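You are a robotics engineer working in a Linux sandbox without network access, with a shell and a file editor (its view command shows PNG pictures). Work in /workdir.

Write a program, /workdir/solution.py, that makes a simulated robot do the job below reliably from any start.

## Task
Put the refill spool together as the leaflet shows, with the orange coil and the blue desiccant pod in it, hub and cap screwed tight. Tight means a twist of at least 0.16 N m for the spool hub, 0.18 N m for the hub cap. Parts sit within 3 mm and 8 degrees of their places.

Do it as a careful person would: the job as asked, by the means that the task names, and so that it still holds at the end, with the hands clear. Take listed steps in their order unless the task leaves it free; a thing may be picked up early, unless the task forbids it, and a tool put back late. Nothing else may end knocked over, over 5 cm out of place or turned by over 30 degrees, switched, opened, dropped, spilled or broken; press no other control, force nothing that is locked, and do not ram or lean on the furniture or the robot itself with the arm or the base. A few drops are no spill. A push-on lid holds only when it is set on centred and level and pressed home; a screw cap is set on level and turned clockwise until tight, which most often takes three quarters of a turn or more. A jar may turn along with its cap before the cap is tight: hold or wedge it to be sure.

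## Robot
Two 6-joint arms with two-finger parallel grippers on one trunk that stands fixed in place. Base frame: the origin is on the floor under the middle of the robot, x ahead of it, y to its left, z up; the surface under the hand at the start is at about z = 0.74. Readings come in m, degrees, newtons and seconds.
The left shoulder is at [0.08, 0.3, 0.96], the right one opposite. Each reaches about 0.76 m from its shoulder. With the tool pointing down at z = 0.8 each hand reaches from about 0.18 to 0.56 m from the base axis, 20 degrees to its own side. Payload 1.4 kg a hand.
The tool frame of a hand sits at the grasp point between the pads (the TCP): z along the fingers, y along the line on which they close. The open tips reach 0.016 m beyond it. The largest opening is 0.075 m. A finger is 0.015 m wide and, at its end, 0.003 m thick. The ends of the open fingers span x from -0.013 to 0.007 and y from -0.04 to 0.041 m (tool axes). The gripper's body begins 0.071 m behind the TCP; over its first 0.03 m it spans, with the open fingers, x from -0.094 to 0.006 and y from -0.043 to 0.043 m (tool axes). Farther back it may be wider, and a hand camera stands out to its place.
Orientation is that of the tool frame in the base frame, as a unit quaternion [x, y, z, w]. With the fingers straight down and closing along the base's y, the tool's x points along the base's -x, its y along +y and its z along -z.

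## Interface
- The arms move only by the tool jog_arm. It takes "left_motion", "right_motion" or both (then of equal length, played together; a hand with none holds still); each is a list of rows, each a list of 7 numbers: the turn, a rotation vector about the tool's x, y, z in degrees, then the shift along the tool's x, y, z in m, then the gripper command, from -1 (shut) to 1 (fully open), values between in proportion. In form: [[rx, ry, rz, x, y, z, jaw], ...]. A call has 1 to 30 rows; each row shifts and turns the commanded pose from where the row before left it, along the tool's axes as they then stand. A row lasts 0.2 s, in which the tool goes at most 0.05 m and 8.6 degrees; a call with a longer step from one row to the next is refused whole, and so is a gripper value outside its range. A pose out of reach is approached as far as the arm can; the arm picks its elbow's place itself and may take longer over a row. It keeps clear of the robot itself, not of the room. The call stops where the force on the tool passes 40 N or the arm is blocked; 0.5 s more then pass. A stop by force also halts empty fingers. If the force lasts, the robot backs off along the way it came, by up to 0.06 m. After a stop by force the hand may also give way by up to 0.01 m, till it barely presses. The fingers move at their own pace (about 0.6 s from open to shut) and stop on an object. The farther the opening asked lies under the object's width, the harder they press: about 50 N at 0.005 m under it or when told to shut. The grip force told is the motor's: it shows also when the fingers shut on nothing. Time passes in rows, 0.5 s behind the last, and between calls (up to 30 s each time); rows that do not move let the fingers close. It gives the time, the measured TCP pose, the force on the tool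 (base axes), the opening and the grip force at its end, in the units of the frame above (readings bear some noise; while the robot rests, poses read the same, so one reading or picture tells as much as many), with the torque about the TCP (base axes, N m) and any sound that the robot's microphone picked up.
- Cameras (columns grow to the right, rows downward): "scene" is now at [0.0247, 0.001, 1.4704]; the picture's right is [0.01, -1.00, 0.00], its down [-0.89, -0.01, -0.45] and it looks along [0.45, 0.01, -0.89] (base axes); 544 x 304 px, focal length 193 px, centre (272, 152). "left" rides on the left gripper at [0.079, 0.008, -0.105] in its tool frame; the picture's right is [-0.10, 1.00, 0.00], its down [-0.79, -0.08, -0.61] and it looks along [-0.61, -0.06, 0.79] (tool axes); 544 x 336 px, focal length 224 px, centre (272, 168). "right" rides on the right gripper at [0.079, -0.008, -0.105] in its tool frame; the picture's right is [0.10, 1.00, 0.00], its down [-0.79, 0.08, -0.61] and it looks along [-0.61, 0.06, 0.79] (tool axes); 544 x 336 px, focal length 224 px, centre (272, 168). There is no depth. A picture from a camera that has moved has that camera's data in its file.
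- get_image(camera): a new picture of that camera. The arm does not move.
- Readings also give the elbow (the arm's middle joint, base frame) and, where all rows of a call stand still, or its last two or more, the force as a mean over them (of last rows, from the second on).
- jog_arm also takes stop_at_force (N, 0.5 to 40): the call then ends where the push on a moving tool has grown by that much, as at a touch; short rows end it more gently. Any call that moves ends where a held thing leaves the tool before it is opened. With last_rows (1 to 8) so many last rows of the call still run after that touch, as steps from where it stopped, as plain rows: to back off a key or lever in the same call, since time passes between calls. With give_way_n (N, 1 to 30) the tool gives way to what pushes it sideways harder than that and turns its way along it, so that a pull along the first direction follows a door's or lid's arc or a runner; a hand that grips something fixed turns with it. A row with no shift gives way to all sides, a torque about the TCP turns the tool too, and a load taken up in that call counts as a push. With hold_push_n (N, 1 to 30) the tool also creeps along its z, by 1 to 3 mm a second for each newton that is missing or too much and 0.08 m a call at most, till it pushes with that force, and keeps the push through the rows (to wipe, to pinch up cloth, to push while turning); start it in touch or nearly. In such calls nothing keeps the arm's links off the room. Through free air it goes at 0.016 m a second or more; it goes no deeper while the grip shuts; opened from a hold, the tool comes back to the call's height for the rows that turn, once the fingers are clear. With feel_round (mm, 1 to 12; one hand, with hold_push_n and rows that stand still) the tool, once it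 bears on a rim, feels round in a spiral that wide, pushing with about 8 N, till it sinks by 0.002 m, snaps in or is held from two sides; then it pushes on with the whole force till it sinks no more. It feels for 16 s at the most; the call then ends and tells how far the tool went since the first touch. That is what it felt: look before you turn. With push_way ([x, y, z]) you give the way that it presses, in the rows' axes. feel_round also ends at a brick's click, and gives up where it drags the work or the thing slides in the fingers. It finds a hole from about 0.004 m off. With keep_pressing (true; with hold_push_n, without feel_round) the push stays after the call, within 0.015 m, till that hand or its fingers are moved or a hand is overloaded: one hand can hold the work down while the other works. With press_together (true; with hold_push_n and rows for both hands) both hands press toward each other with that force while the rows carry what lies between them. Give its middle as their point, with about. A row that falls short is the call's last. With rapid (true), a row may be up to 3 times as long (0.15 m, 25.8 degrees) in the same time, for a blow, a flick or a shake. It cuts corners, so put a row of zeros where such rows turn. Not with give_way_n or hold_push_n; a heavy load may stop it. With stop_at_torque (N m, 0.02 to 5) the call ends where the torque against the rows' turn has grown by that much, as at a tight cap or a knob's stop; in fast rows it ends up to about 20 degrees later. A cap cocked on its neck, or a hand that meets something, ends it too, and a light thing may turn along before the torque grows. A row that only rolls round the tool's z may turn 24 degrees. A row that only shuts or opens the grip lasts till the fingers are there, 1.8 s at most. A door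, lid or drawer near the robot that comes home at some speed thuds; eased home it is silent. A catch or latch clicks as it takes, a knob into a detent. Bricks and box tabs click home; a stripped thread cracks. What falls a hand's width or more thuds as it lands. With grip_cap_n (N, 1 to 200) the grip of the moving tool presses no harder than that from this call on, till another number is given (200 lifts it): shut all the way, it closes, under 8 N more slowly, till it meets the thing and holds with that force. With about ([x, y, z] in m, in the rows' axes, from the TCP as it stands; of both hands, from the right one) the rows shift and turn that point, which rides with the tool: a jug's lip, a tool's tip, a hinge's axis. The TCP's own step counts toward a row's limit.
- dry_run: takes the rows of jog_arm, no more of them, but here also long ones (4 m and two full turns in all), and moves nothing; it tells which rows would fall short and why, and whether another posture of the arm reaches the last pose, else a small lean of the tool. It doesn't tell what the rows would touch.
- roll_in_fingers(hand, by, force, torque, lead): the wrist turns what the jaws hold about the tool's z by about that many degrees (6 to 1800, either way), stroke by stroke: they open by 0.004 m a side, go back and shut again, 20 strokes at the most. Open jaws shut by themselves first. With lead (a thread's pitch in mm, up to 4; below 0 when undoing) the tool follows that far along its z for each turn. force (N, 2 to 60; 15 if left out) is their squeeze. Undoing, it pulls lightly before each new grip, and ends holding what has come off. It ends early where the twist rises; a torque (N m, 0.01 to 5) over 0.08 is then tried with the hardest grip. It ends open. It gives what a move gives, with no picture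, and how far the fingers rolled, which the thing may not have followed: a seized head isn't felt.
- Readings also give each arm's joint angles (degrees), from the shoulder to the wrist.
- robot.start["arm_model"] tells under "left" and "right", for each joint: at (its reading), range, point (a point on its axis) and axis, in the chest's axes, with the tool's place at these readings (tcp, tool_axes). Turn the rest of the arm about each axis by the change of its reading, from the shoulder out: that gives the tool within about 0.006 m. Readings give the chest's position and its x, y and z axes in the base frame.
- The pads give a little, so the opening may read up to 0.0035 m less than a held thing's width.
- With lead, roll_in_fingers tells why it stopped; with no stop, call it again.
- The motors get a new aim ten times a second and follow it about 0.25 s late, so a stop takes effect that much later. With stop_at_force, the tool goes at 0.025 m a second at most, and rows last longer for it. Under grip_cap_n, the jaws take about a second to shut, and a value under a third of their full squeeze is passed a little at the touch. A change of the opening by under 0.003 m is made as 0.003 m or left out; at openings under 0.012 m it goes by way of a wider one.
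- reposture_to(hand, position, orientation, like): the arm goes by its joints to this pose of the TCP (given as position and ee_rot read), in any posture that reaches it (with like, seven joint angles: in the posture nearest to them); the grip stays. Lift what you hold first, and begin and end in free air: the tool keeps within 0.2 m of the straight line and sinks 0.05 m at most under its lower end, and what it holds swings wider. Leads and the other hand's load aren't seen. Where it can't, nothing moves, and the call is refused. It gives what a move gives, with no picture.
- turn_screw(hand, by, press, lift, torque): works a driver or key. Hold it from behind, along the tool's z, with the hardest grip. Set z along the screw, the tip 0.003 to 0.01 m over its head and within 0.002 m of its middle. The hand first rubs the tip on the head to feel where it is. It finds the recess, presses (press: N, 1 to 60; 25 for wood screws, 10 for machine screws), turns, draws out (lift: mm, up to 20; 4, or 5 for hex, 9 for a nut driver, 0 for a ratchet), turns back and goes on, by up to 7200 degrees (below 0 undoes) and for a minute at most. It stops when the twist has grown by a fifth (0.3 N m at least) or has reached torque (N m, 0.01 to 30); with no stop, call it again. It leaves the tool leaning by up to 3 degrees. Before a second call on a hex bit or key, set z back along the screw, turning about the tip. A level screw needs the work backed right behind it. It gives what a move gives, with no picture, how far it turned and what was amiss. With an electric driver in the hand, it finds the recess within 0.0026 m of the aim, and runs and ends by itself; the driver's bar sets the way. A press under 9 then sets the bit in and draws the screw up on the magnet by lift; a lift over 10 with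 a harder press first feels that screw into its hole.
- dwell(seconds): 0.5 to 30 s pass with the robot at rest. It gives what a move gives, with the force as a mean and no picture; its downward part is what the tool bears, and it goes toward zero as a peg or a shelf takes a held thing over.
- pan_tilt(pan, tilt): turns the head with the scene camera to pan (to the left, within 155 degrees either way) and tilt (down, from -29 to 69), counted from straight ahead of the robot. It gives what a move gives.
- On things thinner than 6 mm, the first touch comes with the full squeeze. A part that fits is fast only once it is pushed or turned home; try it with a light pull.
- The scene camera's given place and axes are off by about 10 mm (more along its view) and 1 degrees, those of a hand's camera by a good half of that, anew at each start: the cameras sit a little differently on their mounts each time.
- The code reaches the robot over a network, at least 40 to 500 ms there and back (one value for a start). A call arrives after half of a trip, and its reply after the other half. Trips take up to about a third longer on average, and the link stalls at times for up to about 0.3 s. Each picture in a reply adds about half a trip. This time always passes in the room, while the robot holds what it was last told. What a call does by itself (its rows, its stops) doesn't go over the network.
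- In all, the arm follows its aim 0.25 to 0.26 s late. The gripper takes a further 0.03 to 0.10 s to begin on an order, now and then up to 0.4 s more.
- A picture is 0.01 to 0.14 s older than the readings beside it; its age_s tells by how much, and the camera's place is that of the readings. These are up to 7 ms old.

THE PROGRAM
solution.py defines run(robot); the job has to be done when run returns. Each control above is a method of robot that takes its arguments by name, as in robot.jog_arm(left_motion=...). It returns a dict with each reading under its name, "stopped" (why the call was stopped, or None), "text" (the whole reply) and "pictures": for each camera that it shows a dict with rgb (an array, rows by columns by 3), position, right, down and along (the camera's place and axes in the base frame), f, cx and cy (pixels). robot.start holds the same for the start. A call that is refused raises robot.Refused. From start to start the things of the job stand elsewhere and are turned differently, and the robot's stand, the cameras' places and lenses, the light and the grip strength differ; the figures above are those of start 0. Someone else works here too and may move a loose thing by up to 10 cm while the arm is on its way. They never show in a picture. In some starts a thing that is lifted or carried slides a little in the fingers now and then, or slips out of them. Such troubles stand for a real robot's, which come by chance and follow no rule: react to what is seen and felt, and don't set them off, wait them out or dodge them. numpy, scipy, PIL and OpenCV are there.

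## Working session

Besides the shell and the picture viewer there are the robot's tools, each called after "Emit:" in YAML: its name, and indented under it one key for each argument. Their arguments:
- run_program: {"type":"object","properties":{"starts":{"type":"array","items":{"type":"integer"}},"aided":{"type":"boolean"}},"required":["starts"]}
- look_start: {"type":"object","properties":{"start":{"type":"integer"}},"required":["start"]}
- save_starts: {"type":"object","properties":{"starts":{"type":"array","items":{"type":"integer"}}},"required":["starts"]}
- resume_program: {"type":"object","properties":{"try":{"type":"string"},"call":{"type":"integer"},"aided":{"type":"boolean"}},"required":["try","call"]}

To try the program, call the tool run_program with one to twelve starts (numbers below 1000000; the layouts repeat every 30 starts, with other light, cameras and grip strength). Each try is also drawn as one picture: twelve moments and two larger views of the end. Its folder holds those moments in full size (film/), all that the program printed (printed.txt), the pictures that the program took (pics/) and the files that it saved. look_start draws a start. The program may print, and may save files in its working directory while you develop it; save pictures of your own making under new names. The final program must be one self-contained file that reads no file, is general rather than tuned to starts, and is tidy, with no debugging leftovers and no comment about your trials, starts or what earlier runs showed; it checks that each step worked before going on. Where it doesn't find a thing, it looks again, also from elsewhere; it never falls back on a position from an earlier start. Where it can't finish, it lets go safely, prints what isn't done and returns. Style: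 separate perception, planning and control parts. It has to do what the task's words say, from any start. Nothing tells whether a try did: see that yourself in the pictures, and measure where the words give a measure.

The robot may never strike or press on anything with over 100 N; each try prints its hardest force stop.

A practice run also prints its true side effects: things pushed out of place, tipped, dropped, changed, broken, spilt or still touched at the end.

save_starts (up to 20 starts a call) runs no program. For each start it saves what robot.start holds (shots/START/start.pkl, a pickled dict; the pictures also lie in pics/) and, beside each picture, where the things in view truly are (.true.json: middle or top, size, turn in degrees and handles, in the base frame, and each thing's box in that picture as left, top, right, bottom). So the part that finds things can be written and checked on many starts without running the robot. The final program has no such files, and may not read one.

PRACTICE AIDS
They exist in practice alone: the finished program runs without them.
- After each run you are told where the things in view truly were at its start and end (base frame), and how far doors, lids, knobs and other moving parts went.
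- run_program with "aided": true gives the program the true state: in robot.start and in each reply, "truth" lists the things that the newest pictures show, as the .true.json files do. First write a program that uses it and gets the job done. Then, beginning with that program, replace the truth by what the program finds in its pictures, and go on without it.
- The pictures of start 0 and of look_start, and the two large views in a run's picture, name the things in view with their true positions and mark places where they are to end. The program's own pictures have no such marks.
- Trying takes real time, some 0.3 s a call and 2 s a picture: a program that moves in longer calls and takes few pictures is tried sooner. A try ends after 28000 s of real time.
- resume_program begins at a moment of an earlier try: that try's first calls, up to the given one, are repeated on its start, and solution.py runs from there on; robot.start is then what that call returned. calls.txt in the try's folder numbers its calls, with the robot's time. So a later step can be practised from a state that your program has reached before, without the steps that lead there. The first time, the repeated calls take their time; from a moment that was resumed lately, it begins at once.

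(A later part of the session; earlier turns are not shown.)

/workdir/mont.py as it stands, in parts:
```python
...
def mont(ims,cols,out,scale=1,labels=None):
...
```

```bash
cd /workdir && sed -n 1500,2000p solution.py
```

```text
        points = [middle_of(other, self.poses[other]) for other in (name, "base") if other in self.poses]
        points += [np.array([x, y, TABLE]) for y in (0, 0.2, 0.4, -0.2, -0.4) for x in (0.35, 0.55)]
        if not any(shows_at(point, 0.16) for point in points):
            raise Trouble(f"the {name} is not to be found")

    def locate(self, arm, name):
        """Look at a loose part anew and tell whether it still lies about as it did."""
        was = self.poses[name]
        if not self.spot(arm, name):
            self.find(name)
            return False
        shift = np.linalg.norm(middle_of(name, self.poses[name]) - middle_of(name, was))
        return shift < 0.008 and was[:3, 2] @ self.poses[name][:3, 2] > np.cos(12 * DEG) and name not in self.unsure

    def examine(self, name):
        """Make out how the hub or the pod lies and which of its ends is which."""
        self.find(name)
        for distance in (0.09, 0.075, 0.11):
            pose = self.poses[name]
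            if name == "pod" and tilt_of(pose) < 45 * DEG:
                return self.unsure.discard(name)
            slant = 65 * DEG if abs(pose[2, 2]) > 0.7 else 15 * DEG
            view = self.spot(self.view_from(middle_of(name, pose), distance, slant, pose[:3, 2] * [1, 1, 0]), name)
            ways = [self.poses[name], reversed_part(name, self.poses[name])]
            marks = [view and top_mark(view, name, way) for way in ways]
            if all(marks) and max(marks) > (2.5 if name == "hub" else 1) * min(marks):
                self.poses[name] = ways[np.argmax(marks)]
                return self.unsure.discard(name)
        raise Trouble(f"the ends of the {name} can't be told apart")

    def check_hold(self, arm):
        """Measure how the part sits in the fingers; it may have slid."""
        view = arm.look()
        if not arm.is_holding():
            raise Trouble(f"the {arm.held} has slipped from the fingers")
        others = self.surroundings(arm, view)
        near, far = (trace(view, arm.held, others[arm.held], scale * np.array([0.002, 0.0007, 0.001, DEG, 2 * DEG]),
                           others, reaches) for scale, reaches in ((1, NEAR), (4, FAR)))
        sighting = far if is_clear(far, max(0.7, 0.1 + near.support if near else 0)) else near
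        if is_clear(sighting, 0.6):
            arm.hold = arm.mount @ inverse(view.pose) @ sighting.pose
        return view

    # ---- the stack

    def seat(self, name):
        """Where a part belongs: on the axis of those that are fixed or fit closely."""
        fitting = ("base", "coil", "hub", "flange") if "hub" in self.stack else ("base",)
        parts = [other for other in self.stack if other in fitting and other in self.poses]
        return standing(np.mean([self.poses[other][:2, 3] for other in parts], axis=0), TABLE + SEATS[name])

    def stack_top(self):
        return max(SEATS[name] + SHAPES[name].height for name in self.stack)

    def see_stack(self, arm, view, doubted=None):
        """Note where the stack stands if it is about where it was; tells if it is.

        A doubted part may hide some of the others, but does not count as a sign of the stack.
        """
        sightings = [self.sight(arm, view, name) for name in self.stack if name not in (arm.held, doubted, "pod")]
        shifts = {s.name: (s.pose - self.poses[s.name])[:3, 3] for s in sightings if s}
        if not set(shifts) & set(WIDE):
            return False
        self.rise = next((shifts[name][2] - 0.001 for name in ("flange", "coil") if name in shifts), 0.0)
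        for name in set(self.stack) - {arm.held}:
            shift = shifts.get(name, np.mean(list(shifts.values()), axis=0))
            self.poses[name] = shifted(self.poses[name], shift * [1, 1, 0])
        return True

    def move_stack(self, place):
        self.poses.update({name: standing(place, TABLE + SEATS[name]) for name in self.stack if name in self.poses})

    def seek_stack(self, arm, view, doubted=None):
        """Note where the stack stands, even if it has been moved; tells if it shows."""
        if self.see_stack(arm, view, doubted):
            return True
        was, field = dict(self.poses), self.chart.field & Chart.around(self.poses["base"][:2, 3], 0.14)
        if "flange" in self.poses and "flange" not in self.stack:
            field &= ~Chart.around(self.poses["flange"][:2, 3], 0.04)
        for top in [name for name in reversed(self.stack) if name in WIDE][:1 + (doubted in WIDE)]:
            for place, _ in blobs(view, top, field, TABLE + SEATS[top]):
                self.move_stack(place)
                sighting = trace(view, top, self.poses[top], spread_on_table(self.poses[top]),
                                 self.surroundings(arm, view), FAR)
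                if is_clear(sighting, 0.5):
                    self.move_stack(sighting.pose[:2, 3])
                    if self.see_stack(arm, view, doubted):
                        return True
        self.poses.update(was)
        return False

    def sits_well(self, view, name):
        """Whether a part shows in its seat; a screwed one may be anywhere on its thread."""
        seat, others = self.seat(name), {other: self.poses[other] for other in self.stack if other != name}
        if name == "pod":
            return overlap(view, name, seat, others) > 0.5
        sighting = trace(view, name, seat, (0.002, 0.002, 0.003, 2 * DEG, 2 * DEG), others)
        if not is_clear(sighting, 0.6, 20):
            return False
        top = (sighting.pose - seat)[:3] @ (0, 0, SHAPES[name].height, 1)
        aside, above = (0.005, 0.008) if name in SCREWED else (0.002 if name == "coil" else 0.003, 0.0035)
        return np.hypot(*top[:2]) < aside and -0.004 < top[2] < above and tilt_of(sighting.pose) < 5 * DEG

    def inspect(self, name):
        """Whether the stack's top part sits well, as an empty hand sees it from the side."""
        for distance, slant in ((0.12, 40 * DEG), (0.18, 55 * DEG), (0.24, 25 * DEG)):
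            arm = self.view_from(self.poses["base"][:3, 3] + 0.03 * UP, distance, slant)
            view = arm.look()
            if self.seek_stack(arm, view, name) and self.sits_well(view, name):
                return True
        return False


class Handling(Workshop):
    """Taking parts and putting them down."""

    def grip(self, arm, name, hold, like):
        """Lower the open fingers round a part and close them on it."""
        tool = spun_like(self.poses[name], hold, like)
        arm.slide(tool, 0.005)
        error = arm.settle(tool, within=0.001, tries=4)
        if np.linalg.norm(error) > 0.007:
            raise Trouble(f"the fingers do not get round the {name}")
        arm.shut(grip_for(name, hold).force)
        if not arm.spans(grip_for(name, hold)):
            raise Trouble(f"the fingers did not close on the {name}")
        arm.held, arm.hold = name, inverse(arm.pose()) @ spun_like(self.poses.pop(name), hold, arm.pose()) @ hold

    def pick(self, name, plan):
        """Take a loose part, unless it turns out to lie otherwise than planned for."""
        arm, grip = self.arms[plan.side], grip_for(name, plan.hold)
        arm.opening = arm.FULL_GAP
        self.go(arm, backed_off(plan.pick))
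        if not self.locate(arm, name):
            return False
        above = grip.depth + 0.012 if self.poses[name][2, 2] > 0.7 else 0.04
        arm.opening = grip.opening
        arm.slide(raised(spun_like(self.poses[name], plan.hold, plan.pick), above), learn=True)
        if not self.locate(arm, name):
            return False
        self.grip(arm, name, plan.hold, plan.pick)
        arm.weight = WEIGHTS[name]
        arm.slide(raised(arm.pose(), 0.03))
        self.check_hold(arm)
        return True

    def release(self, arm, rise=0.05):
        """Take the push off the held part, open the fingers and lift them."""
        name, arm.weight = arm.held, 0.0
        if name in SCREWED and name in self.stack:
            arm.bear_down(8, 0)
        arm.bear_down(0)
        self.poses[name], arm.held = arm.part_pose(), None
        arm.set_opening(grip_for(name, arm.hold).opening)
        if rise:
            arm.slide(raised(arm.pose(), rise))

    def set_down(self, arm, target, like, clear=0.003, within=0.002):
        """Lower the held part onto what is right below it, and let go."""
        name, tool = arm.held, spun_like(target, arm.hold, like)
        for _ in range(3):
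            arm.slide(raised(tool, clear + 0.001), 0.005)
            arm.settle(raised(tool, clear), arm.hold[:3, 3], within, int(0.005 / within))
            arm.slide(raised(tool, -0.002), 0.003)
            if np.linalg.norm((arm.part_pose() - target)[:2, 3]) < 4 * within:
                break
        self.release(arm)
        self.poses[name] = target

    def within_reach(self, arm, target, like):
        """The tool pose that sets the held part at a target: as planned, or another if the part has slid."""
        tool = spun_like(target, arm.hold, like)
        if min(arm.model.margin(tool), arm.model.margin(raised(tool, 0.04))) > 0:
            return tool
        (strain,), (tool,) = self.planner.tool_for(arm.side, arm.held, arm.hold, target[None], self.stack)
        if np.isinf(strain):
            raise OutOfReach(f"the hand can't take the {arm.held} to its place")
        return tool

    def put_on_table(self, arm, target, like):
        like = self.within_reach(arm, target, like)
        self.go(arm, raised(like, 0.03))
        self.check_hold(arm)
        self.set_down(arm, target, like)

    def fetch(self, name, targets, penalties=0, sides=SIDES, leans=TOP_LEANS):
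        """Take a part so that it can be set at one of the targets; if need be, shift it first."""
        used = []
        for _ in range(12):
            if name not in self.poses:
                self.find(name)
            if name in self.unsure:
                self.examine(name)
            pose = self.poses[name]
            stands = tilt_of(pose) < 45 * DEG
            direct = stands and self.planner.transfer(name, pose, targets, penalties, sides, self.stack, leans)
            plan = direct or self.planner.approach(name, targets[np.argmin(penalties)], sides, self.stack, leans, used)
            if not plan:
                raise Trouble(f"no hand can take the {name}")
            arm = self.arms[plan.side]
            if self.pick(name, plan):
                self.given_up.clear()
                if direct:
                    return arm, plan
                self.put_on_table(arm, plan.target, plan.place)
                used.append(middle_of(name, plan.target)[:2])
            elif np.linalg.norm(middle_of(name, self.poses[name]) - middle_of(name, pose)) < 0.02:
                self.given_up.append(plan)
        raise Trouble(f"the {name} could not be taken")

    def free_hands(self):
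        """Put down what the hands hold and lift them clear."""
        self.link.call("dwell", seconds=1)
        for arm in self.arms.values():
            name = arm.held
            if name in self.stack:
                self.release(arm)
            elif arm.is_holding():
                arm.slide(raised(arm.pose(), 0.05))
                self.put_on_table(arm, *self.planner.resting_place(arm.side, name, arm.hold, arm.pose()[:2, 3]))
            elif name or arm.pose()[2, 3] < TABLE + 0.12:
                if name:
                    self.poses[name], arm.held, arm.weight = standing(arm.part_pose()[:2, 3]), None, 0.0
                    self.unsure |= {name} & set(ROLLERS)
                elif arm.opening == 0:
                    arm.set_opening(min(arm.gap() + 0.02, arm.FULL_GAP))
                arm.slide(raised(arm.pose(), 0.05))


class Assembly(Handling):
    """The steps of the leaflet."""

    def __init__(self, robot):
        super().__init__(robot)
        self.done, self.idle_twists = [], {side: [USUAL_TWIST] * 3 for side in SIDES}
        self.turned = 0.0  # how far the newest part has been screwed in
        self.tightness = {}

    # ---- putting parts together

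    def lay_base(self):
        """Leave the base where it lies if the arms can work there, else move it."""
        if "base" not in self.poses:
            self.find("base")
        targets, costs = self.planner.building_spots()
        if np.isinf(costs.min()):
            raise Trouble("there is no room to put the spool together")
        if costs[0] > costs.min() + 1 or is_propped("base", self.poses["base"]):
            arm, plan = self.fetch("base", targets[np.isfinite(costs)], 2 * costs[np.isfinite(costs)])
            self.put_on_table(arm, plan.target, plan.place)
            self.locate(arm, "base")
        self.stack.append("base")

    def hover(self, arm, like, height):
        """Bring the held part over the stack and measure both from there; gives the tool pose for its seat."""
        for _ in range(3):
            like, place = self.within_reach(arm, self.seat(arm.held), like), self.poses["base"][:2, 3]
            above = spun_like(standing(place, TABLE + height), arm.hold, like)
            if arm.held == "flange":
                self.go(arm, self.planner.beside(arm.side, above))
            else:
                self.go(arm, above)
            if not self.seek_stack(arm, self.check_hold(arm)):
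                break
            if np.linalg.norm(self.poses["base"][:2, 3] - place) < 0.008:
                if arm.held == "flange":
                    self.go(arm, above)
                    self.check_hold(arm)
                return self.within_reach(arm, self.seat(arm.held), like)
        raise Trouble("the spool is not where it was")

    def lay_coil(self):
        arm, plan = self.fetch("coil", self.seat("coil")[None])
        like = self.hover(arm, plan.place, 0.04)
        self.set_down(arm, self.seat("coil"), like, 0.0075, 0.0007)
        return arm

    def hook(self, arm, pose, side):
        """Dip the low edge of the tilted part past a rim, draw it against the rim and set the part upright."""
        fit = FITS[arm.held]
        across = side * unit((pose @ inverse(arm.hold))[:3, 1] * [1, 1, 0])
        edge = pose[:3, 3] + fit.radius * across

        def tool(tilt, drawn, depth):
            place = edge + fit.sense * drawn * across - depth * UP
            tipped = frame(turn(np.cross(UP, across) * tilt * HOOK_TILT), place)
            return tipped @ shifted(pose, -edge) @ inverse(arm.hold)

        point = carry(inverse(tool(0, 0, 0)), edge[None])[0]
        arm.slide(tool(1, -0.006, -0.007), 0.004)
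        if np.linalg.norm(arm.settle(tool(1, -0.006, -0.002), point, 0.001)) > 0.007:
            return False
        arm.slide(tool(1, -0.006, HOOK_DIP), 0.002)
        arm.settle(tool(1, -0.006, HOOK_DIP), point, 0.0015, 2)
        arm.slide(tool(1, 0.005, HOOK_DIP), 0.0015)
        shares = np.linspace(0, 1, 20)
        arm.follow([tool(1 - share, 0.005 - 0.002 * share, HOOK_DIP + 0.005 * share) for share in shares])
        arm.slide(tool(0, 0, 0.012), 0.002)
        return pose[2, 3] - arm.part_pose()[2, 3] > 0.004

    def insert(self, name):
        """Fetch a part and lower it into the stack or onto it; the hand keeps hold of it."""
        reach = {"sides": self.screwing_sides(), "leans": SCREW_LEANS} if name in SCREWED else {}
        arm, plan = self.fetch(name, self.seat(name)[None], **reach)
        fit, height = FITS[name], self.stack_top() + 0.018
        for side, ahead in ((1, 0), (-1, 0), (1, 0.0015), (-1, -0.0015)):
            like = self.hover(arm, plan.place, height)
            middle = (self.poses["coil"] if name == "hub" else self.seat(name))[:2, 3]
            rim = standing(middle + ahead * like[:2, 0], TABLE + fit.rim + self.rise)
            if self.hook(arm, spun_like(rim, arm.hold, like) @ arm.hold, side):
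                rest = raised(self.seat(name), fit.rest - 0.003 - SEATS[name] + self.rise)
                arm.slide(spun_like(rest, arm.hold, like), 0.003)
                arm.weight = self.turned = 0.0
                return arm
            arm.slide(raised(arm.pose(), TABLE + height - arm.part_pose()[2, 3]), 0.004)
        raise Trouble(f"the {name} does not go in")

    # ---- screwing

    def screwing_sides(self):
        """The arms that can screw where the stack stands, the better one first."""
        strains = {side: self.planner.screwing_strain(side, self.poses["base"][:2, 3]) for side in SIDES}
        return [side for side in sorted(SIDES, key=strains.get) if strains[side] <= max(4, min(strains.values()))]

    def take_anew(self, arm, name, higher=0.0, undoing=False):
        """Grip a screwed part with the hand swung back as far as it goes; tells the turn now possible."""
        hold, swinging = hold_for(name, SCREW_LEANS[1]), arm.held is not None
        if swinging:
            self.release(arm, 0)
            self.link.resync(arm.side)
            self.move_stack(self.poses[name][:2, 3])
        self.poses[name] = raised(self.seat(name), 0.002 + self.rise + higher)
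        first, angle = self.planner.stroke(arm.side, name, self.poses[name], hold, self.stack)
        if undoing:
            first = self.poses[name] @ frame(about(2, -angle)) @ inverse(self.poses[name]) @ first
        if swinging:
            back = arm.model.backward(first)[5] - arm.joints()[5]
            now = spun_like(self.poses[name], hold, arm.pose()) @ hold
            arm.follow(now @ frame(about(2, np.linspace(0, back, 25)[1:])) @ inverse(hold))
        else:
            arm.opening = GRIPS[name].opening
            self.go(arm, raised(first, 0.035))
        place = self.poses["base"][:2, 3]
        if not self.seek_stack(arm, arm.look()) or np.linalg.norm(self.poses["base"][:2, 3] - place) > 0.012:
            raise Trouble("the spool is not where it was")
        self.poses[name] = raised(self.seat(name), 0.002 + self.rise + higher)
        self.grip(arm, name, hold, first)
        return angle

    def screw(self, name):
        """Turn a part clockwise until the twist shows that it is tight."""
        arm = next((arm for arm in self.arms.values() if arm.held == name), None)
        if arm:
            first, angle = self.planner.stroke(arm.side, name, self.seat(name), arm.hold, self.stack)
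            angle += arm.joints()[5] - arm.model.backward(first)[5]
        else:
            arm = self.arms[self.screwing_sides()[0]]
            angle = self.take_anew(arm, name)
        idle, snug, higher = self.idle_twists[arm.side], False, 0.0  # a doubtful grip is followed by a higher one
        for _ in range(14):
            if not snug:
                snug, angle = self.run_down(arm, angle, idle)
            if snug and angle > 45 * DEG:
                if self.tighten(arm, angle, np.median(idle)):
                    if not higher and not self.fingers_are_clear(arm):
                        higher = 0.004
                    elif self.turned > LEAST_TURN:
                        return arm
                    else:
                        self.unscrew(arm, name)
                snug = False
            angle = self.take_anew(arm, name, higher)
        raise Trouble(f"the {name} does not get tight")

    def run_down(self, arm, angle, idle):
        """Turn under a light push until the thread resists; tells if it did and the turn left."""
        arm.bear_down(7, LIGHT_PRESS, LIGHT_PRESS)
        path = arm.orbit(arm.part_pose()[:3, 3], -np.arange(5 * DEG, angle + 0.01, 5 * DEG))
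        for done in range(0, len(path), 5):
            arm.follow(path[done:done + 5], LIGHT_PRESS)
            self.turned += len(path[done:done + 5]) * 5 * DEG
            twist = arm.twist(LIGHT_PRESS)
            if twist < 2.5 * USUAL_TWIST:
                idle.append(twist)
            if twist > np.median(idle) + 0.09:
                return True, angle - (done + 5) * 5 * DEG
        return False, 0.0

    def tighten(self, arm, angle, idle):
        """Push so hard that the table holds the base, and turn on in small steps; tells if the twist stays high."""
        arm.bear_down(*np.array([0.5, 0.7, 0.9, 1, 1]) * FIRM_PRESS)
        twists = []
        for pose in arm.orbit(arm.part_pose()[:3, 3], -np.arange(4 * DEG, min(angle, 70 * DEG), 4 * DEG)):
            arm.follow([pose], FIRM_PRESS)
            self.turned += 4 * DEG
            twists.append(arm.twist(FIRM_PRESS) - idle)
            high = TIGHT_TWIST if self.turned > LEAST_TURN else BINDING_TWIST
            if twists[-1] > MOST_TWIST or sum(twist > high for twist in twists) >= 3:
                self.tightness[arm.held] = twists[-1]
                return True
        return False

    def fingers_are_clear(self, arm):
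        """Whether the finger tips show to end well above what lies below the held part; they may rub on it."""
        name, view = arm.held, arm.look()
        guess = self.surroundings(arm, view)[name]
        below = {other: raised(guess, SEATS[other] - SEATS[name]) for other in self.stack}
        sighting = trace(view, name, guess, (0.003, 0.001, 0.003, DEG, 2 * DEG), below, FAR)
        if not is_clear(sighting, 0.65):
            return False
        tip = inverse(sighting.pose) @ view.pose @ inverse(arm.mount) @ (0, 0, TIP, 1)
        return SHAPES[name].height - tip[2] < GRIPS[name].depth + 0.005

    def unscrew(self, arm, name):
        """Turn a part back until it is well out of its thread."""
        left = self.turned + 90 * DEG
        for _ in range(6):
            angle = min(self.take_anew(arm, name, undoing=True), left)
            arm.bear_down(7, 14, MIDDLE_PRESS, MIDDLE_PRESS)
            arm.follow(arm.orbit(arm.part_pose()[:3, 3], np.linspace(0, angle, 40)[1:]), MIDDLE_PRESS)
            left -= angle
            self.turned = max(0, self.turned - angle)
            if left < 20 * DEG:
                break

    # ---- the steps and their checks

    def add(self, name):
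        """Do the leaflet's step for a part, and check it."""
        if name == "base":
            return self.lay_base()
        arm = None
        if name not in self.stack:
            self.take_stock()
            arm = self.lay_coil() if name == "coil" else self.insert(name)
            self.stack.append(name)
        if name in SCREWED:
            arm = self.screw(name)
        if arm and arm.held:
            self.release(arm)
        self.poses[name] = self.seat(name)
        view = arm and arm.look()
        if not (view and self.see_stack(arm, view, name) and self.sits_well(view, name)) and not self.inspect(name):
            raise Trouble(f"the {name} does not sit in its place")

    def recover(self, name):
        """After a mishap, empty the hands and find out where the part has got to."""
        self.withdraw()
        self.stack = list(self.done)
        last = self.poses.pop(name, None)
        if self.stack and (last is None or np.linalg.norm((last - self.poses["base"])[:2, 3]) < 0.05):
            self.poses[name] = self.seat(name)
            self.stack.append(name)
            if self.inspect(name):
                return self.unsure.discard(name)
            del self.stack[-1], self.poses[name]
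        if last is not None:
            self.poses[name] = last
        self.find(name)

    def build(self):
        """Go through the steps in their order; each gets several tries."""
        persist(self.prepare, self.free_hands, 3)
        for name in SEATS:
            persist(lambda: self.add(name), lambda: self.recover(name), 7)
            self.done.append(name)

    def withdraw(self):
        """Let go of everything and take the hands clear."""
        self.free_hands()
        self.park()


def persist(step, remedy, tries):
    """Do a step; if it goes wrong, apply the remedy and try again."""
    for tried in range(1, tries + 1):
        try:
            if tried > 1:
                remedy()
            return step()
        except MISHAPS as trouble:
            if tried == tries:
                raise
            print(f"Trying again: {trouble}.")


def run(robot):
    assembly = Assembly(robot)
    try:
        assembly.build()
        twists = " and ".join(f"the {name} with {twist:.2f} N m" for name, twist in assembly.tightness.items())
        print(f"The spool is put together; tightened {twists}.")
    except MISHAPS as trouble:
        print(f"Not fitted: {', '.join(name for name in SEATS if name not in assembly.done)}; {trouble}.")
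    try:
        persist(assembly.withdraw, lambda: None, 3)
    except MISHAPS as trouble:
        print(f"The hands are not clear: {trouble}.")
```

Emit:
run_program:
  starts: [215,222,237,246,259,261,274,283,290,305,318,329]

```text
start 215: the program ran to its end; ended at 903 s after 519 calls; force stops 0; side effects: none; picture: runs/049_start215/film.png
truly, at the start (base frame, m): spool base middle [0.446, -0.135, 0.748], turned 64.0 degrees; filament coil middle [0.343, 0.08, 0.757], turned 110.0 degrees; desiccant pod middle [0.567, -0.157, 0.765], turned 95.0 degrees; top flange middle [0.48, -0.324, 0.746], turned -2.0 degrees; spool hub middle [0.522, 0.196, 0.76], turned 147.0 degrees; hub cap middle [0.295, -0.258, 0.75], turned -75.0 degrees
truly, at the end (base frame, m): spool base middle [0.381, -0.083, 0.748], turned 44.0 degrees; filament coil middle [0.381, -0.083, 0.761], turned 60.0 degrees; desiccant pod middle [0.38, -0.084, 0.782], turned 120.0 degrees; top flange middle [0.381, -0.083, 0.784], turned 34.0 degrees; spool hub middle [0.381, -0.083, 0.775], turned 14.0 degrees; hub cap middle [0.381, -0.083, 0.8], turned -128.0 degrees
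The spool is put together; tightened the hub with 0.44 N m and the cap with 0.40 N m.

start 222: the program ran to its end; ended at 1086 s after 560 calls; force stops 0; side effects: none; picture: runs/049_start222/film.png
truly, at the start (base frame, m): spool base middle [0.497, 0.051, 0.748], turned -126.0 degrees; filament coil middle [0.564, 0.28, 0.757], turned 148.0 degrees; desiccant pod middle [0.434, 0.194, 0.765], turned -178.0 degrees; top flange middle [0.588, -0.266, 0.746], turned 174.0 degrees; spool hub middle [0.368, 0.245, 0.76], turned 84.0 degrees; hub cap middle [0.6, -0.107, 0.75], turned 26.0 degrees
truly, at the end (base frame, m): spool base middle [0.388, -0.004, 0.748], turned 179.0 degrees; filament coil middle [0.387, -0.005, 0.761], turned 72.0 degrees; desiccant pod middle [0.389, -0.004, 0.782], turned 143.0 degrees; top flange middle [0.387, -0.005, 0.784], turned -150.0 degrees; spool hub middle [0.388, -0.004, 0.775], turned 107.0 degrees; hub cap middle [0.388, -0.004, 0.8], turned 27.0 degrees
The spool is put together; tightened the hub with 0.44 N m and the cap with 0.39 N m.

start 237: the program ran to its end; ended at 1076 s after 538 calls; force stops 0; side effects: none; picture: runs/049_start237/film.png
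truly, at the start (base frame, m): spool base middle [0.526, -0.034, 0.748], turned -2.0 degrees; filament coil middle [0.382, 0.328, 0.757], turned -141.0 degrees; desiccant pod middle [0.384, -0.12, 0.765], turned -19.0 degrees; top flange middle [0.436, -0.274, 0.746], turned -39.0 degrees; spool hub middle [0.397, 0.182, 0.76], turned 91.0 degrees; hub cap middle [0.314, 0.008, 0.75], turned -50.0 degrees
truly, at the end (base frame, m): spool base middle [0.46, 0.0, 0.748], turned -23.0 degrees; filament coil middle [0.46, 0.0, 0.761], turned 159.0 degrees; top flange middle [0.46, 0.0, 0.784], turned -4.0 degrees; spool hub middle [0.46, 0.0, 0.775], turned -69.0 degrees; hub cap middle [0.46, 0.0, 0.8], turned -93.0 degrees
Trying again: the left arm was stopped in row 9 (left hand): the held thing left the tool; the commanded pose is now the measured one.
The spool is put together; tightened the hub with 0.47 N m and the cap with 0.43 N m.

start 246: the program ran to its end; ended at 972 s after 543 calls; force stops 0; side effects: none; picture: runs/049_start246/film.png
truly, at the start (base frame, m): spool base middle [0.368, 0.041, 0.748], turned -78.0 degrees; filament coil middle [0.5, 0.227, 0.757], turned 124.0 degrees; desiccant pod middle [0.561, -0.015, 0.765], turned 24.0 degrees; top flange middle [0.495, -0.186, 0.746], turned 118.0 degrees; spool hub middle [0.329, 0.187, 0.76], turned -38.0 degrees; hub cap middle [0.516, -0.378, 0.75], turned -15.0 degrees
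truly, at the end (base frame, m): spool base middle [0.364, 0.039, 0.748], turned -87.0 degrees; filament coil middle [0.364, 0.038, 0.761], turned 74.0 degrees; desiccant pod middle [0.366, 0.038, 0.782], turned 32.0 degrees; top flange middle [0.364, 0.039, 0.784], turned 139.0 degrees; spool hub middle [0.364, 0.039, 0.775], turned -39.0 degrees; hub cap middle [0.364, 0.039, 0.8], turned 17.0 degrees
Trying again: the coil does not sit in its place.
Trying again: the right arm was stopped in row 10 (right hand): the held thing left the tool; the commanded pose is now the measured one.
The spool is put together; tightened the hub with 0.44 N m and the cap with 0.39 N m.

start 259: the program ran to its end; ended at 1104 s after 558 calls; force stops 0; side effects: none; picture: runs/049_start259/film.png
truly, at the start (base frame, m): spool base middle [0.508, -0.076, 0.748], turned 3.0 degrees; filament coil middle [0.472, 0.25, 0.757], turned 30.0 degrees; desiccant pod middle [0.344, -0.15, 0.765], turned -90.0 degrees; top flange middle [0.468, -0.261, 0.746], turned -110.0 degrees; spool hub middle [0.285, 0.094, 0.76], turned -14.0 degrees; hub cap middle [0.375, 0.055, 0.75], turned -51.0 degrees; spool leaflet middle [0.727, -0.076, 0.873], turned -87.0 degrees
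truly, at the end (base frame, m): spool base middle [0.422, -0.039, 0.748], turned -6.0 degrees; top flange middle [0.422, -0.039, 0.784], turned -85.0 degrees; hub cap middle [0.422, -0.039, 0.8], turned -75.0 degrees
The spool is put together; tightened the hub with 0.49 N m and the cap with 0.43 N m.

start 261: the program ran to its end; ended at 897 s after 460 calls; force stops 0; side effects: none; picture: runs/049_start261/film.png
truly, at the start (base frame, m): spool base middle [0.479, -0.113, 0.748], turned 172.0 degrees; filament coil middle [0.444, 0.058, 0.757], turned 11.0 degrees; desiccant pod middle [0.467, -0.297, 0.765], turned 54.0 degrees; top flange middle [0.537, -0.47, 0.746], turned -162.0 degrees; spool hub middle [0.47, 0.185, 0.76], turned 59.0 degrees; hub cap middle [0.367, -0.316, 0.75], turned -6.0 degrees
truly, at the end (base frame, m): spool base middle [0.476, -0.117, 0.748], turned 162.0 degrees; filament coil middle [0.476, -0.117, 0.761], turned -20.0 degrees; desiccant pod middle [0.475, -0.117, 0.782], turned 69.0 degrees; top flange middle [0.476, -0.117, 0.784], turned -125.0 degrees; spool hub middle [0.476, -0.117, 0.775], turned -162.0 degrees; hub cap middle [0.476, -0.117, 0.8], turned -8.0 degrees
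The spool is put together; tightened the hub with 0.50 N m and the cap with 0.45 N m.

start 274: the program ran to its end; ended at 1068 s after 530 calls; force stops 0; side effects: none; picture: runs/049_start274/film.png
truly, at the start (base frame, m): spool base middle [0.463, -0.041, 0.748], turned -12.0 degrees; filament coil middle [0.597, 0.14, 0.757], turned 10.0 degrees; desiccant pod middle [0.459, -0.387, 0.765], turned -75.0 degrees; top flange middle [0.527, -0.221, 0.746], turned 176.0 degrees; spool hub middle [0.604, -0.092, 0.76], turned -111.0 degrees; hub cap middle [0.392, -0.229, 0.75], turned -39.0 degrees
truly, at the end (base frame, m): spool base middle [0.419, -0.008, 0.748], turned -47.0 degrees; filament coil middle [0.418, -0.009, 0.761], turned -87.0 degrees; desiccant pod middle [0.417, -0.008, 0.782], turned -24.0 degrees; top flange middle [0.418, -0.008, 0.784], turned -157.0 degrees; spool hub middle [0.419, -0.008, 0.775], turned -96.0 degrees; hub cap middle [0.419, -0.008, 0.8], turned -27.0 degrees
The spool is put together; tightened the hub with 0.55 N m and the cap with 0.37 N m.

start 283: the program ran to its end; ended at 838 s after 475 calls; force stops 0; side effects: none; picture: runs/049_start283/film.png
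truly, at the start (base frame, m): spool base middle [0.513, -0.211, 0.748], turned -66.0 degrees; filament coil middle [0.511, 0.032, 0.757], turned -92.0 degrees; desiccant pod middle [0.377, -0.401, 0.765], turned -166.0 degrees; top flange middle [0.549, -0.403, 0.746], turned -89.0 degrees; spool hub middle [0.392, -0.026, 0.76], turned -124.0 degrees; hub cap middle [0.374, -0.142, 0.75], turned 65.0 degrees
truly, at the end (base frame, m): spool base middle [0.509, -0.216, 0.748], turned -94.0 degrees; filament coil middle [0.509, -0.215, 0.761], turned -149.0 degrees; top flange middle [0.509, -0.216, 0.784], turned -71.0 degrees; hub cap middle [0.509, -0.216, 0.8], turned 28.0 degrees
The spool is put together; tightened the hub with 0.42 N m and the cap with 0.36 N m.

start 290: the program ran to its end; ended at 946 s after 513 calls; force stops 0; side effects: none; picture: runs/049_start290/film.png
truly, at the start (base frame, m): spool base middle [0.458, 0.056, 0.748], turned -75.0 degrees; filament coil middle [0.349, 0.24, 0.757], turned 79.0 degrees; desiccant pod middle [0.296, -0.036, 0.765], turned -17.0 degrees; top flange middle [0.467, -0.158, 0.746], turned -142.0 degrees; spool hub middle [0.421, 0.356, 0.76], turned -61.0 degrees; hub cap middle [0.271, -0.177, 0.75], turned 80.0 degrees
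truly, at the end (base frame, m): spool base middle [0.37, 0.067, 0.748], turned -115.0 degrees; top flange middle [0.37, 0.067, 0.784], turned -114.0 degrees; hub cap middle [0.37, 0.067, 0.8], turned 115.0 degrees
The spool is put together; tightened the hub with 0.43 N m and the cap with 0.37 N m.

start 305: the program ran to its end; ended at 926 s after 502 calls; force stops 0; side effects: none; picture: runs/049_start305/film.png
truly, at the start (base frame, m): spool base middle [0.446, -0.135, 0.748], turned 64.0 degrees; filament coil middle [0.343, 0.08, 0.757], turned 110.0 degrees; desiccant pod middle [0.567, -0.157, 0.765], turned 95.0 degrees; top flange middle [0.48, -0.324, 0.746], turned -2.0 degrees; spool hub middle [0.522, 0.196, 0.76], turned 147.0 degrees; hub cap middle [0.295, -0.258, 0.75], turned -75.0 degrees
truly, at the end (base frame, m): spool base middle [0.378, -0.086, 0.748], turned 59.0 degrees; filament coil middle [0.378, -0.085, 0.761], turned 75.0 degrees; top flange middle [0.378, -0.086, 0.784], turned 33.0 degrees; spool hub middle [0.378, -0.086, 0.775], turned -152.0 degrees; hub cap middle [0.378, -0.086, 0.8], turned -130.0 degrees
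Trying again: the right arm was stopped in row 8 (right hand): the held thing left the tool; the commanded pose is now the measured one.
The spool is put together; tightened the hub with 0.48 N m and the cap with 0.39 N m.

start 318: the program ran to its end; ended at 962 s after 498 calls; force stops 0; side effects: none; picture: runs/049_start318/film.png
truly, at the start (base frame, m): spool base middle [0.592, -0.142, 0.748], turned -177.0 degrees; filament coil middle [0.523, 0.083, 0.757], turned 95.0 degrees; desiccant pod middle [0.492, -0.363, 0.765], turned -87.0 degrees; top flange middle [0.351, -0.199, 0.746], turned 89.0 degrees; spool hub middle [0.385, 0.094, 0.76], turned 60.0 degrees; hub cap middle [0.508, -0.479, 0.75], turned -78.0 degrees
truly, at the end (base frame, m): spool base middle [0.402, -0.038, 0.748], turned 163.0 degrees; filament coil middle [0.402, -0.039, 0.761], turned 37.0 degrees; top flange middle [0.402, -0.038, 0.784], turned 90.0 degrees; spool hub middle [0.402, -0.038, 0.775], turned 101.0 degrees; hub cap middle [0.402, -0.038, 0.8], turned -43.0 degrees
The spool is put together; tightened the hub with 0.43 N m and the cap with 0.40 N m.

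start 329: the program ran to its end; ended at 851 s after 474 calls; force stops 0; side effects: none; picture: runs/049_start329/film.png
truly, at the start (base frame, m): spool base middle [0.457, -0.135, 0.748], turned -159.0 degrees; filament coil middle [0.521, 0.082, 0.757], turned 133.0 degrees; desiccant pod middle [0.613, -0.058, 0.765], turned 107.0 degrees; top flange middle [0.613, -0.402, 0.746], turned 33.0 degrees; spool hub middle [0.372, 0.049, 0.76], turned -88.0 degrees; hub cap middle [0.393, -0.465, 0.75], turned 140.0 degrees
truly, at the end (base frame, m): spool base middle [0.455, -0.142, 0.748], turned -162.0 degrees; filament coil middle [0.455, -0.142, 0.761], turned 93.0 degrees; desiccant pod middle [0.454, -0.142, 0.782], turned 95.0 degrees; top flange middle [0.455, -0.142, 0.784], turned 61.0 degrees; spool hub middle [0.455, -0.142, 0.775], turned -73.0 degrees; hub cap middle [0.455, -0.142, 0.8], turned 171.0 degrees
The spool is put together; tightened the hub with 0.43 N m and the cap with 0.33 N m.
```

```bash
cd /workdir && cmp solution.py final_v2.py && echo same && ls runs | grep ^049 && ls runs/049_start259 && ls runs/049_start259/film && ls runs/049_start259/pics | tail -8 && for d in runs/049_*; do echo "== $d"; cat $d/printed.txt; done; cat mont.py
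```

```text
same
049_start215
049_start222
049_start237
049_start246
049_start259
049_start261
049_start274
049_start283
049_start290
049_start305
049_start318
049_start329
calls.txt
film
film.png
pics
printed.txt
solution.py
00_0s.png
01_38s.png
02_92s.png
03_130s.png
04_203s.png
05_269s.png
06_424s.png
07_592s.png
08_717s.png
09_798s.png
10_984s.png
11_1104s.png
562_left.json
562_left.png
588_left.json
588_left.png
603_left.json
603_left.png
610_left.json
610_left.png
== runs/049_start215
The spool is put together; tightened the hub with 0.44 N m and the cap with 0.40 N m.
== runs/049_start222
The spool is put together; tightened the hub with 0.44 N m and the cap with 0.39 N m.
== runs/049_start237
Trying again: the left arm was stopped in row 9 (left hand): the held thing left the tool; the commanded pose is now the measured one.
The spool is put together; tightened the hub with 0.47 N m and the cap with 0.43 N m.
== runs/049_start246
Trying again: the coil does not sit in its place.
Trying again: the right arm was stopped in row 10 (right hand): the held thing left the tool; the commanded pose is now the measured one.
The spool is put together; tightened the hub with 0.44 N m and the cap with 0.39 N m.
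== runs/049_start259
The spool is put together; tightened the hub with 0.49 N m and the cap with 0.43 N m.
== runs/049_start261
The spool is put together; tightened the hub with 0.50 N m and the cap with 0.45 N m.
== runs/049_start274
The spool is put together; tightened the hub with 0.55 N m and the cap with 0.37 N m.
== runs/049_start283
The spool is put together; tightened the hub with 0.42 N m and the cap with 0.36 N m.
== runs/049_start290
The spool is put together; tightened the hub with 0.43 N m and the cap with 0.37 N m.
== runs/049_start305
Trying again: the right arm was stopped in row 8 (right hand): the held thing left the tool; the commanded pose is now the measured one.
The spool is put together; tightened the hub with 0.48 N m and the cap with 0.39 N m.
== runs/049_start318
The spool is put together; tightened the hub with 0.43 N m and the cap with 0.40 N m.
== runs/049_start329
The spool is put together; tightened the hub with 0.43 N m and the cap with 0.33 N m.
import sys,cv2,numpy as np
def mont(ims,cols,out,scale=1,labels=None):
    ims=[cv2.resize(i,None,fx=scale,fy=scale,interpolation=cv2.INTER_CUBIC) if scale!=1 else i.copy() for i in ims]
    H=max(i.shape[0] for i in ims);W=max(i.shape[1] for i in ims)
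    rows=(len(ims)+cols-1)//cols
    M=np.zeros((rows*H,cols*W,3),np.uint8)
    for k,i in enumerate(ims):
        if labels: cv2.putText(i,str(labels[k]),(4,14),0,0.5,(0,255,255),1)
        M[k//cols*H:k//cols*H+i.shape[0],k%cols*W:k%cols*W+i.shape[1]]=i
    cv2.imwrite(out,M)
if __name__=='__main__':
    cols=int(sys.argv[1]);sc=float(sys.argv[2]);fs=sys.argv[3:]
    mont([cv2.imread(f) for f in fs],cols,'tmp/m.png',sc,[f.split('/')[-1] for f in fs])
```

View /workdir/runs/049_start259/film.png

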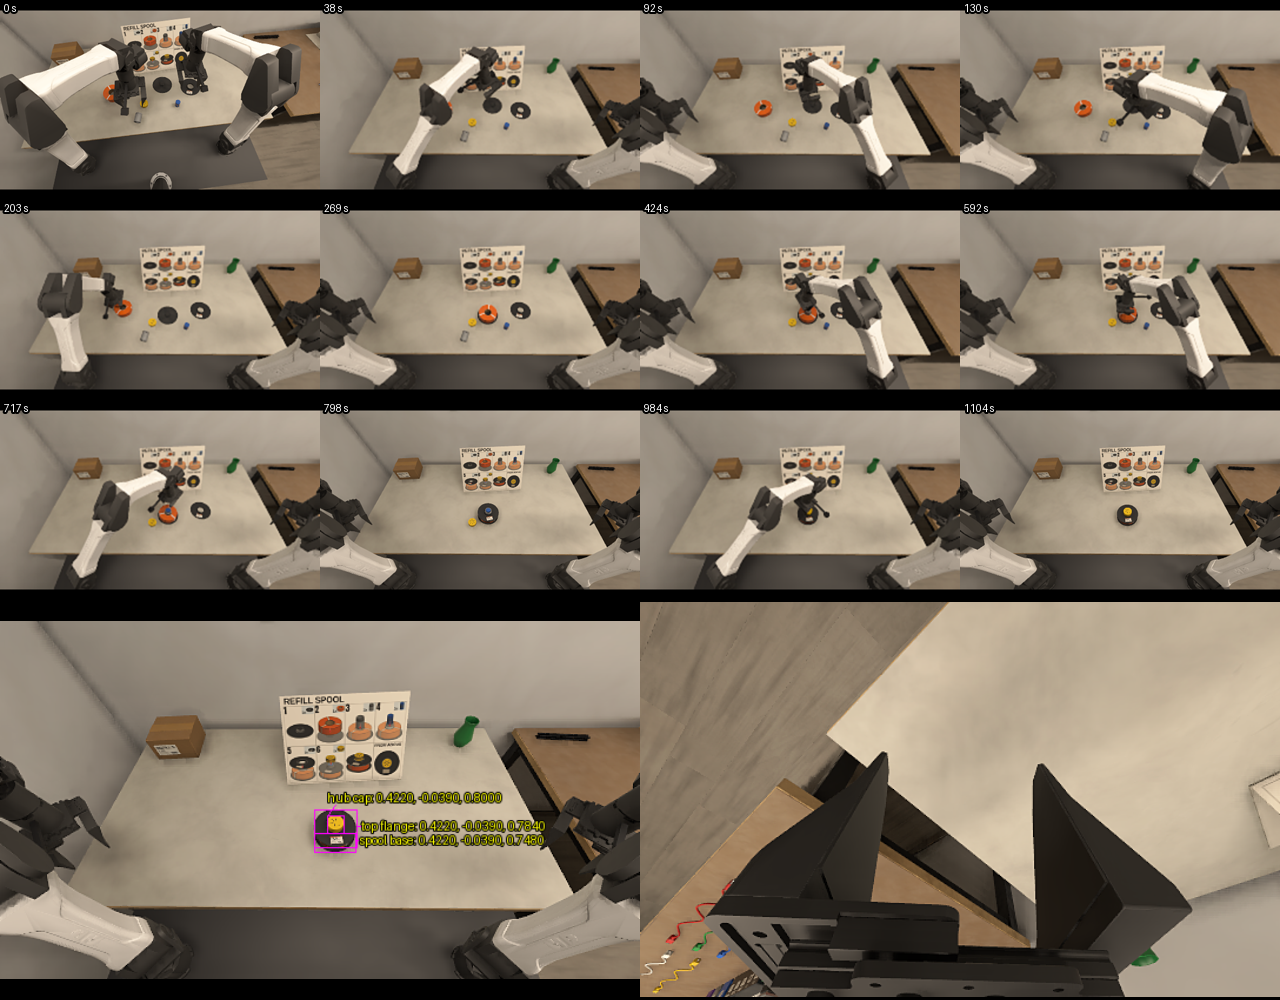

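```bash
cd /workdir && for s in 237 246 305; do echo "== $s"; grep -n -i -E "left the tool|thud|stopped|crack|click" runs/049_start$s/calls.txt | cut -c1-260 | head; done; sed -n 1,6p runs/049_start246/calls.txt | cut -c1-250; ls runs/049_start246/pics | tr '\n' ' ' | sed 's/[0-9]*_[a-z]*.json //g'
python3 - <<'E'
import cv2,glob,numpy as np
from mont import mont
ims=[];lab=[]
for s in (237,283,290,305,318,246):
    fs=sorted(glob.glob(f'runs/049_start{s}/pics/*_scene.png'),key=lambda f:int(f.split('/')[-1].split('_')[0]))
    for f in (fs[-1], sorted(glob.glob(f'runs/049_start{s}/film/*.png'))[-1]):
        i=cv2.imread(f); i=cv2.resize(i,(544,304)) if i.shape[1]!=544 else i
        ims.append(cv2.resize(i[100:240,150:400],None,fx=1.7,fy=1.7,interpolation=cv2.INTER_CUBIC)); lab.append(f"{s} {f.split('/')[-1]}")
mont(ims,4,'tmp/m.png',1,lab)
E
```

```text
== 237
== 246
== 305
1 3.6 s jog_arm
2 6.2 s jog_arm
3 7.3 s pan_tilt
4 7.3 s get_image
5 8.5 s reposture_to
6 15.1 s jog_arm
000_left.png 000_right.png 000_scene.png 005_scene.png 010_left.png 014_left.png 018_left.png 022_left.png 025_left.png 029_left.png 033_left.png 038_left.png 041_left.png 050_right.png 054_right.png 058_right.png 062_right.png 065_right.png 069_right.png 073_right.png 076_right.png 080_right.png 084_scene.png 087_left.png 090_left.png 099_left.png 103_left.png 114_left.png 117_left.png 121_left.png 124_left.png 132_left.png 135_left.png 138_left.png 142_left.png 145_scene.png 148_right.png 150_right.png 159_right.png 163_right.png 169_right.png 173_scene.png 176_left.png 179_left.png 183_left.png 185_left.png 191_left.png 195_left.png 208_right.png 210_right.png 219_right.png 224_right.png 232_right.png 235_right.png 239_right.png 242_right.png 273_right.png 297_right.png 324_right.png 349_right.png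 374_right.png 381_right.png 384_scene.png 387_left.png 392_right.png 394_right.png 398_right.png 402_right.png 413_right.png 417_scene.png 420_right.png 422_right.png 426_right.png 429_right.png 432_right.png 448_left.png 451_left.png 454_scene.png 457_right.png 459_right.png 463_right.png 466_right.png 491_right.png 517_right.png 542_right.png 564_right.png 586_right.png 593_right.png 
```

View /workdir/tmp/m.png

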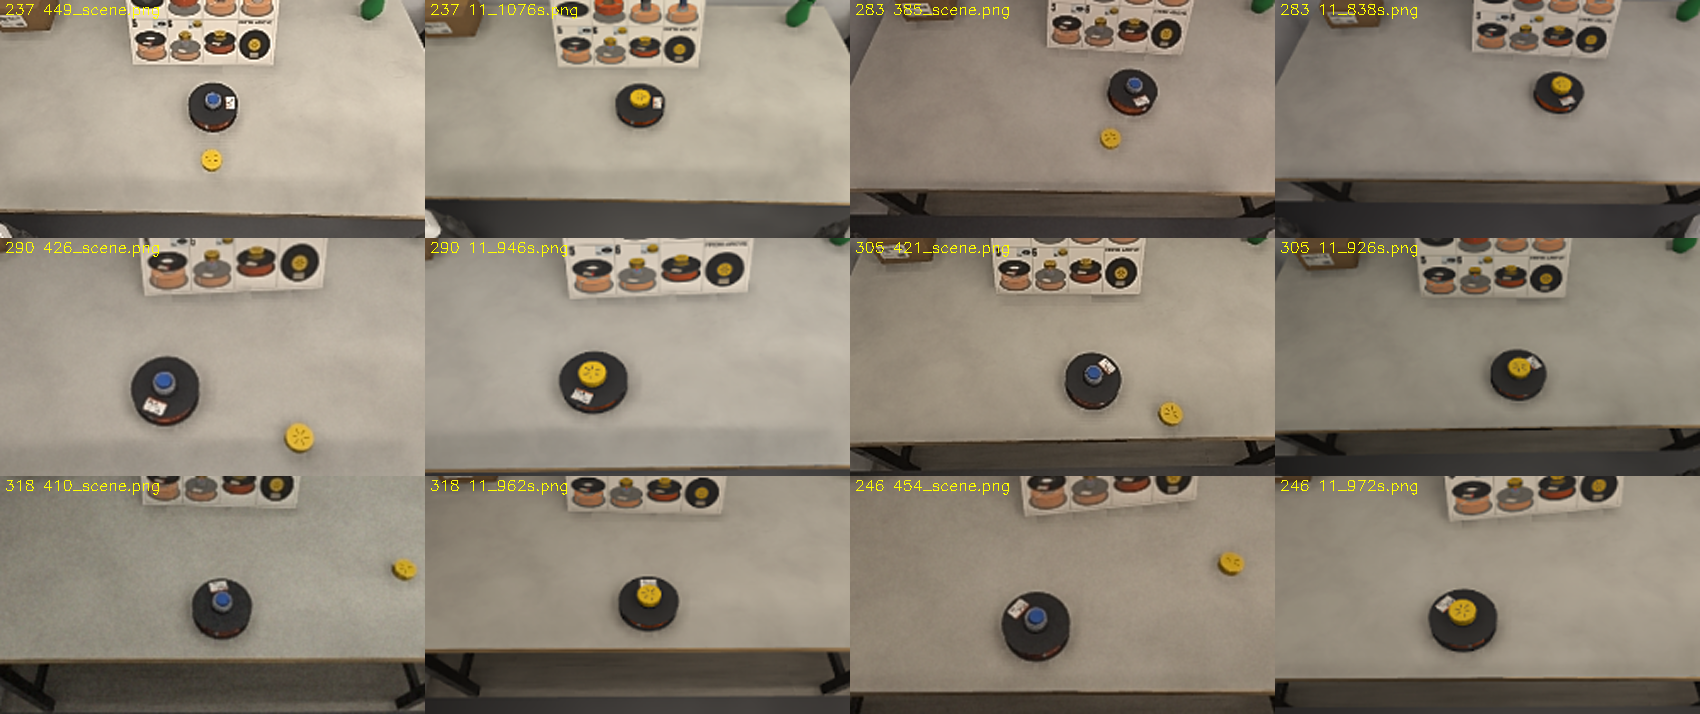

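View /workdir/runs/049_start246/film.png

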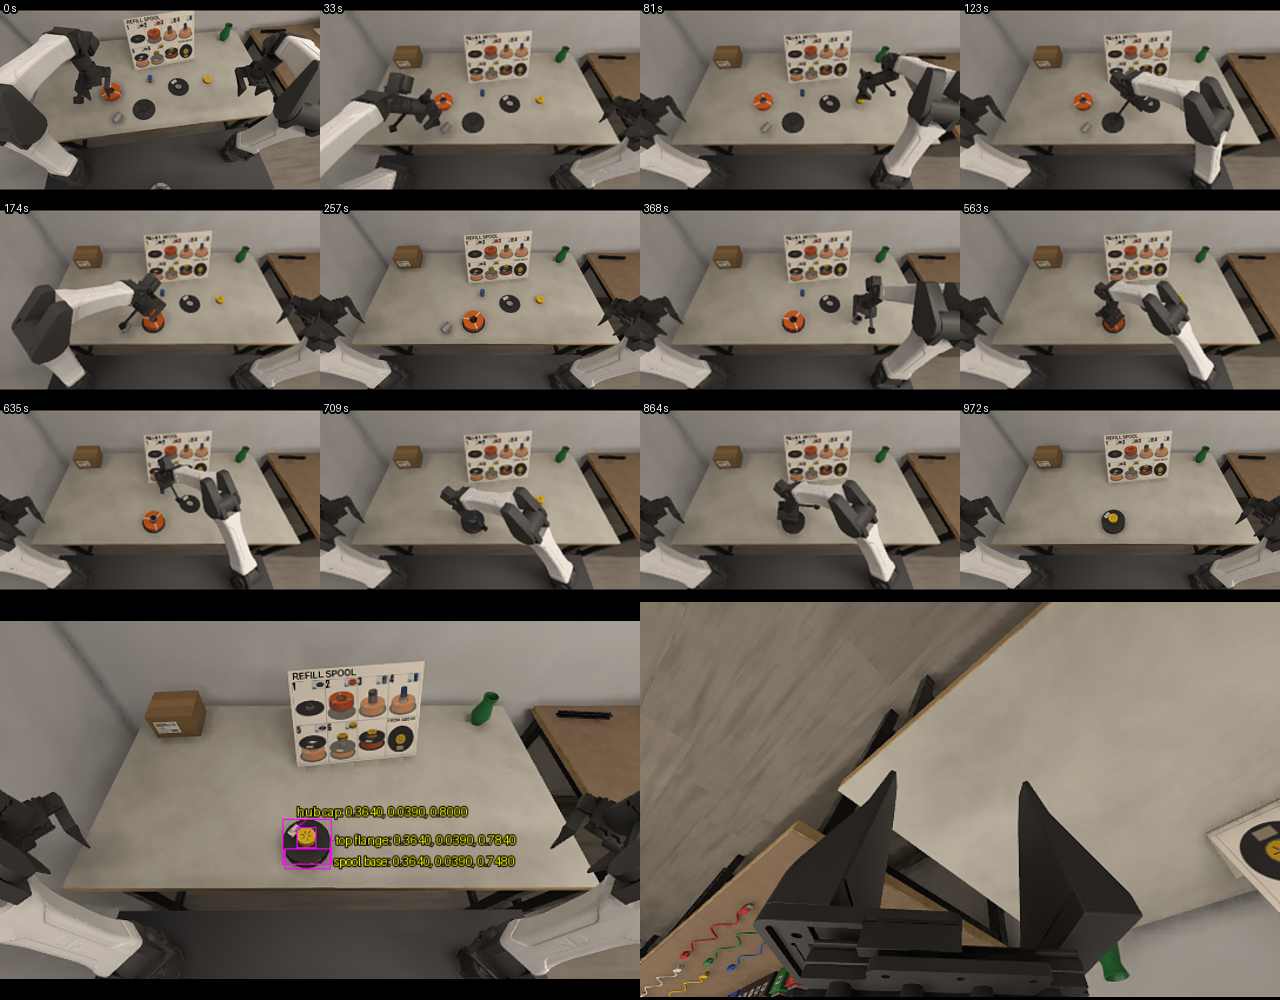

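```bash
cd /workdir && for s in 237 246 305; do echo "== $s"; grep -n dwell runs/049_start$s/calls.txt; done
python3 - <<'E'
import cv2,glob,json,numpy as np
from mont import mont
ims=[];lab=[]
for s in (237,246,305):
    d=f'runs/049_start{s}'
    calls=[l.split() for l in open(d+'/calls.txt')]
    fs=sorted([f for f in glob.glob(d+'/pics/*.png') if not f.split('/')[-1].startswith('000')],key=lambda f:int(f.split('/')[-1].split('_')[0]))
    pics=[i for i,c in enumerate(calls) if c[-1]=='get_image']
    print(s,len(fs),len(pics))
    for i,c in enumerate(calls):
        if c[-1]=='dwell' and i<len(calls)-8:
            k=sum(p<i for p in pics)
            for f in fs[k-2:k+2]:
                ims.append(cv2.imread(f)); lab.append(f"{s} dwell@{c[1]} {f.split('/')[-1]}")
mont(ims,4,'tmp/m.png',0.8,lab)
E
```

```text
== 237
98:98 207.8 s dwell
536:536 1068.5 s dwell
== 246
101:101 183.8 s dwell
394:394 712.6 s dwell
541:541 965.4 s dwell
== 305
74:74 153.7 s dwell
500:500 919.7 s dwell
237 79 79
246 85 85
305 76 76
```

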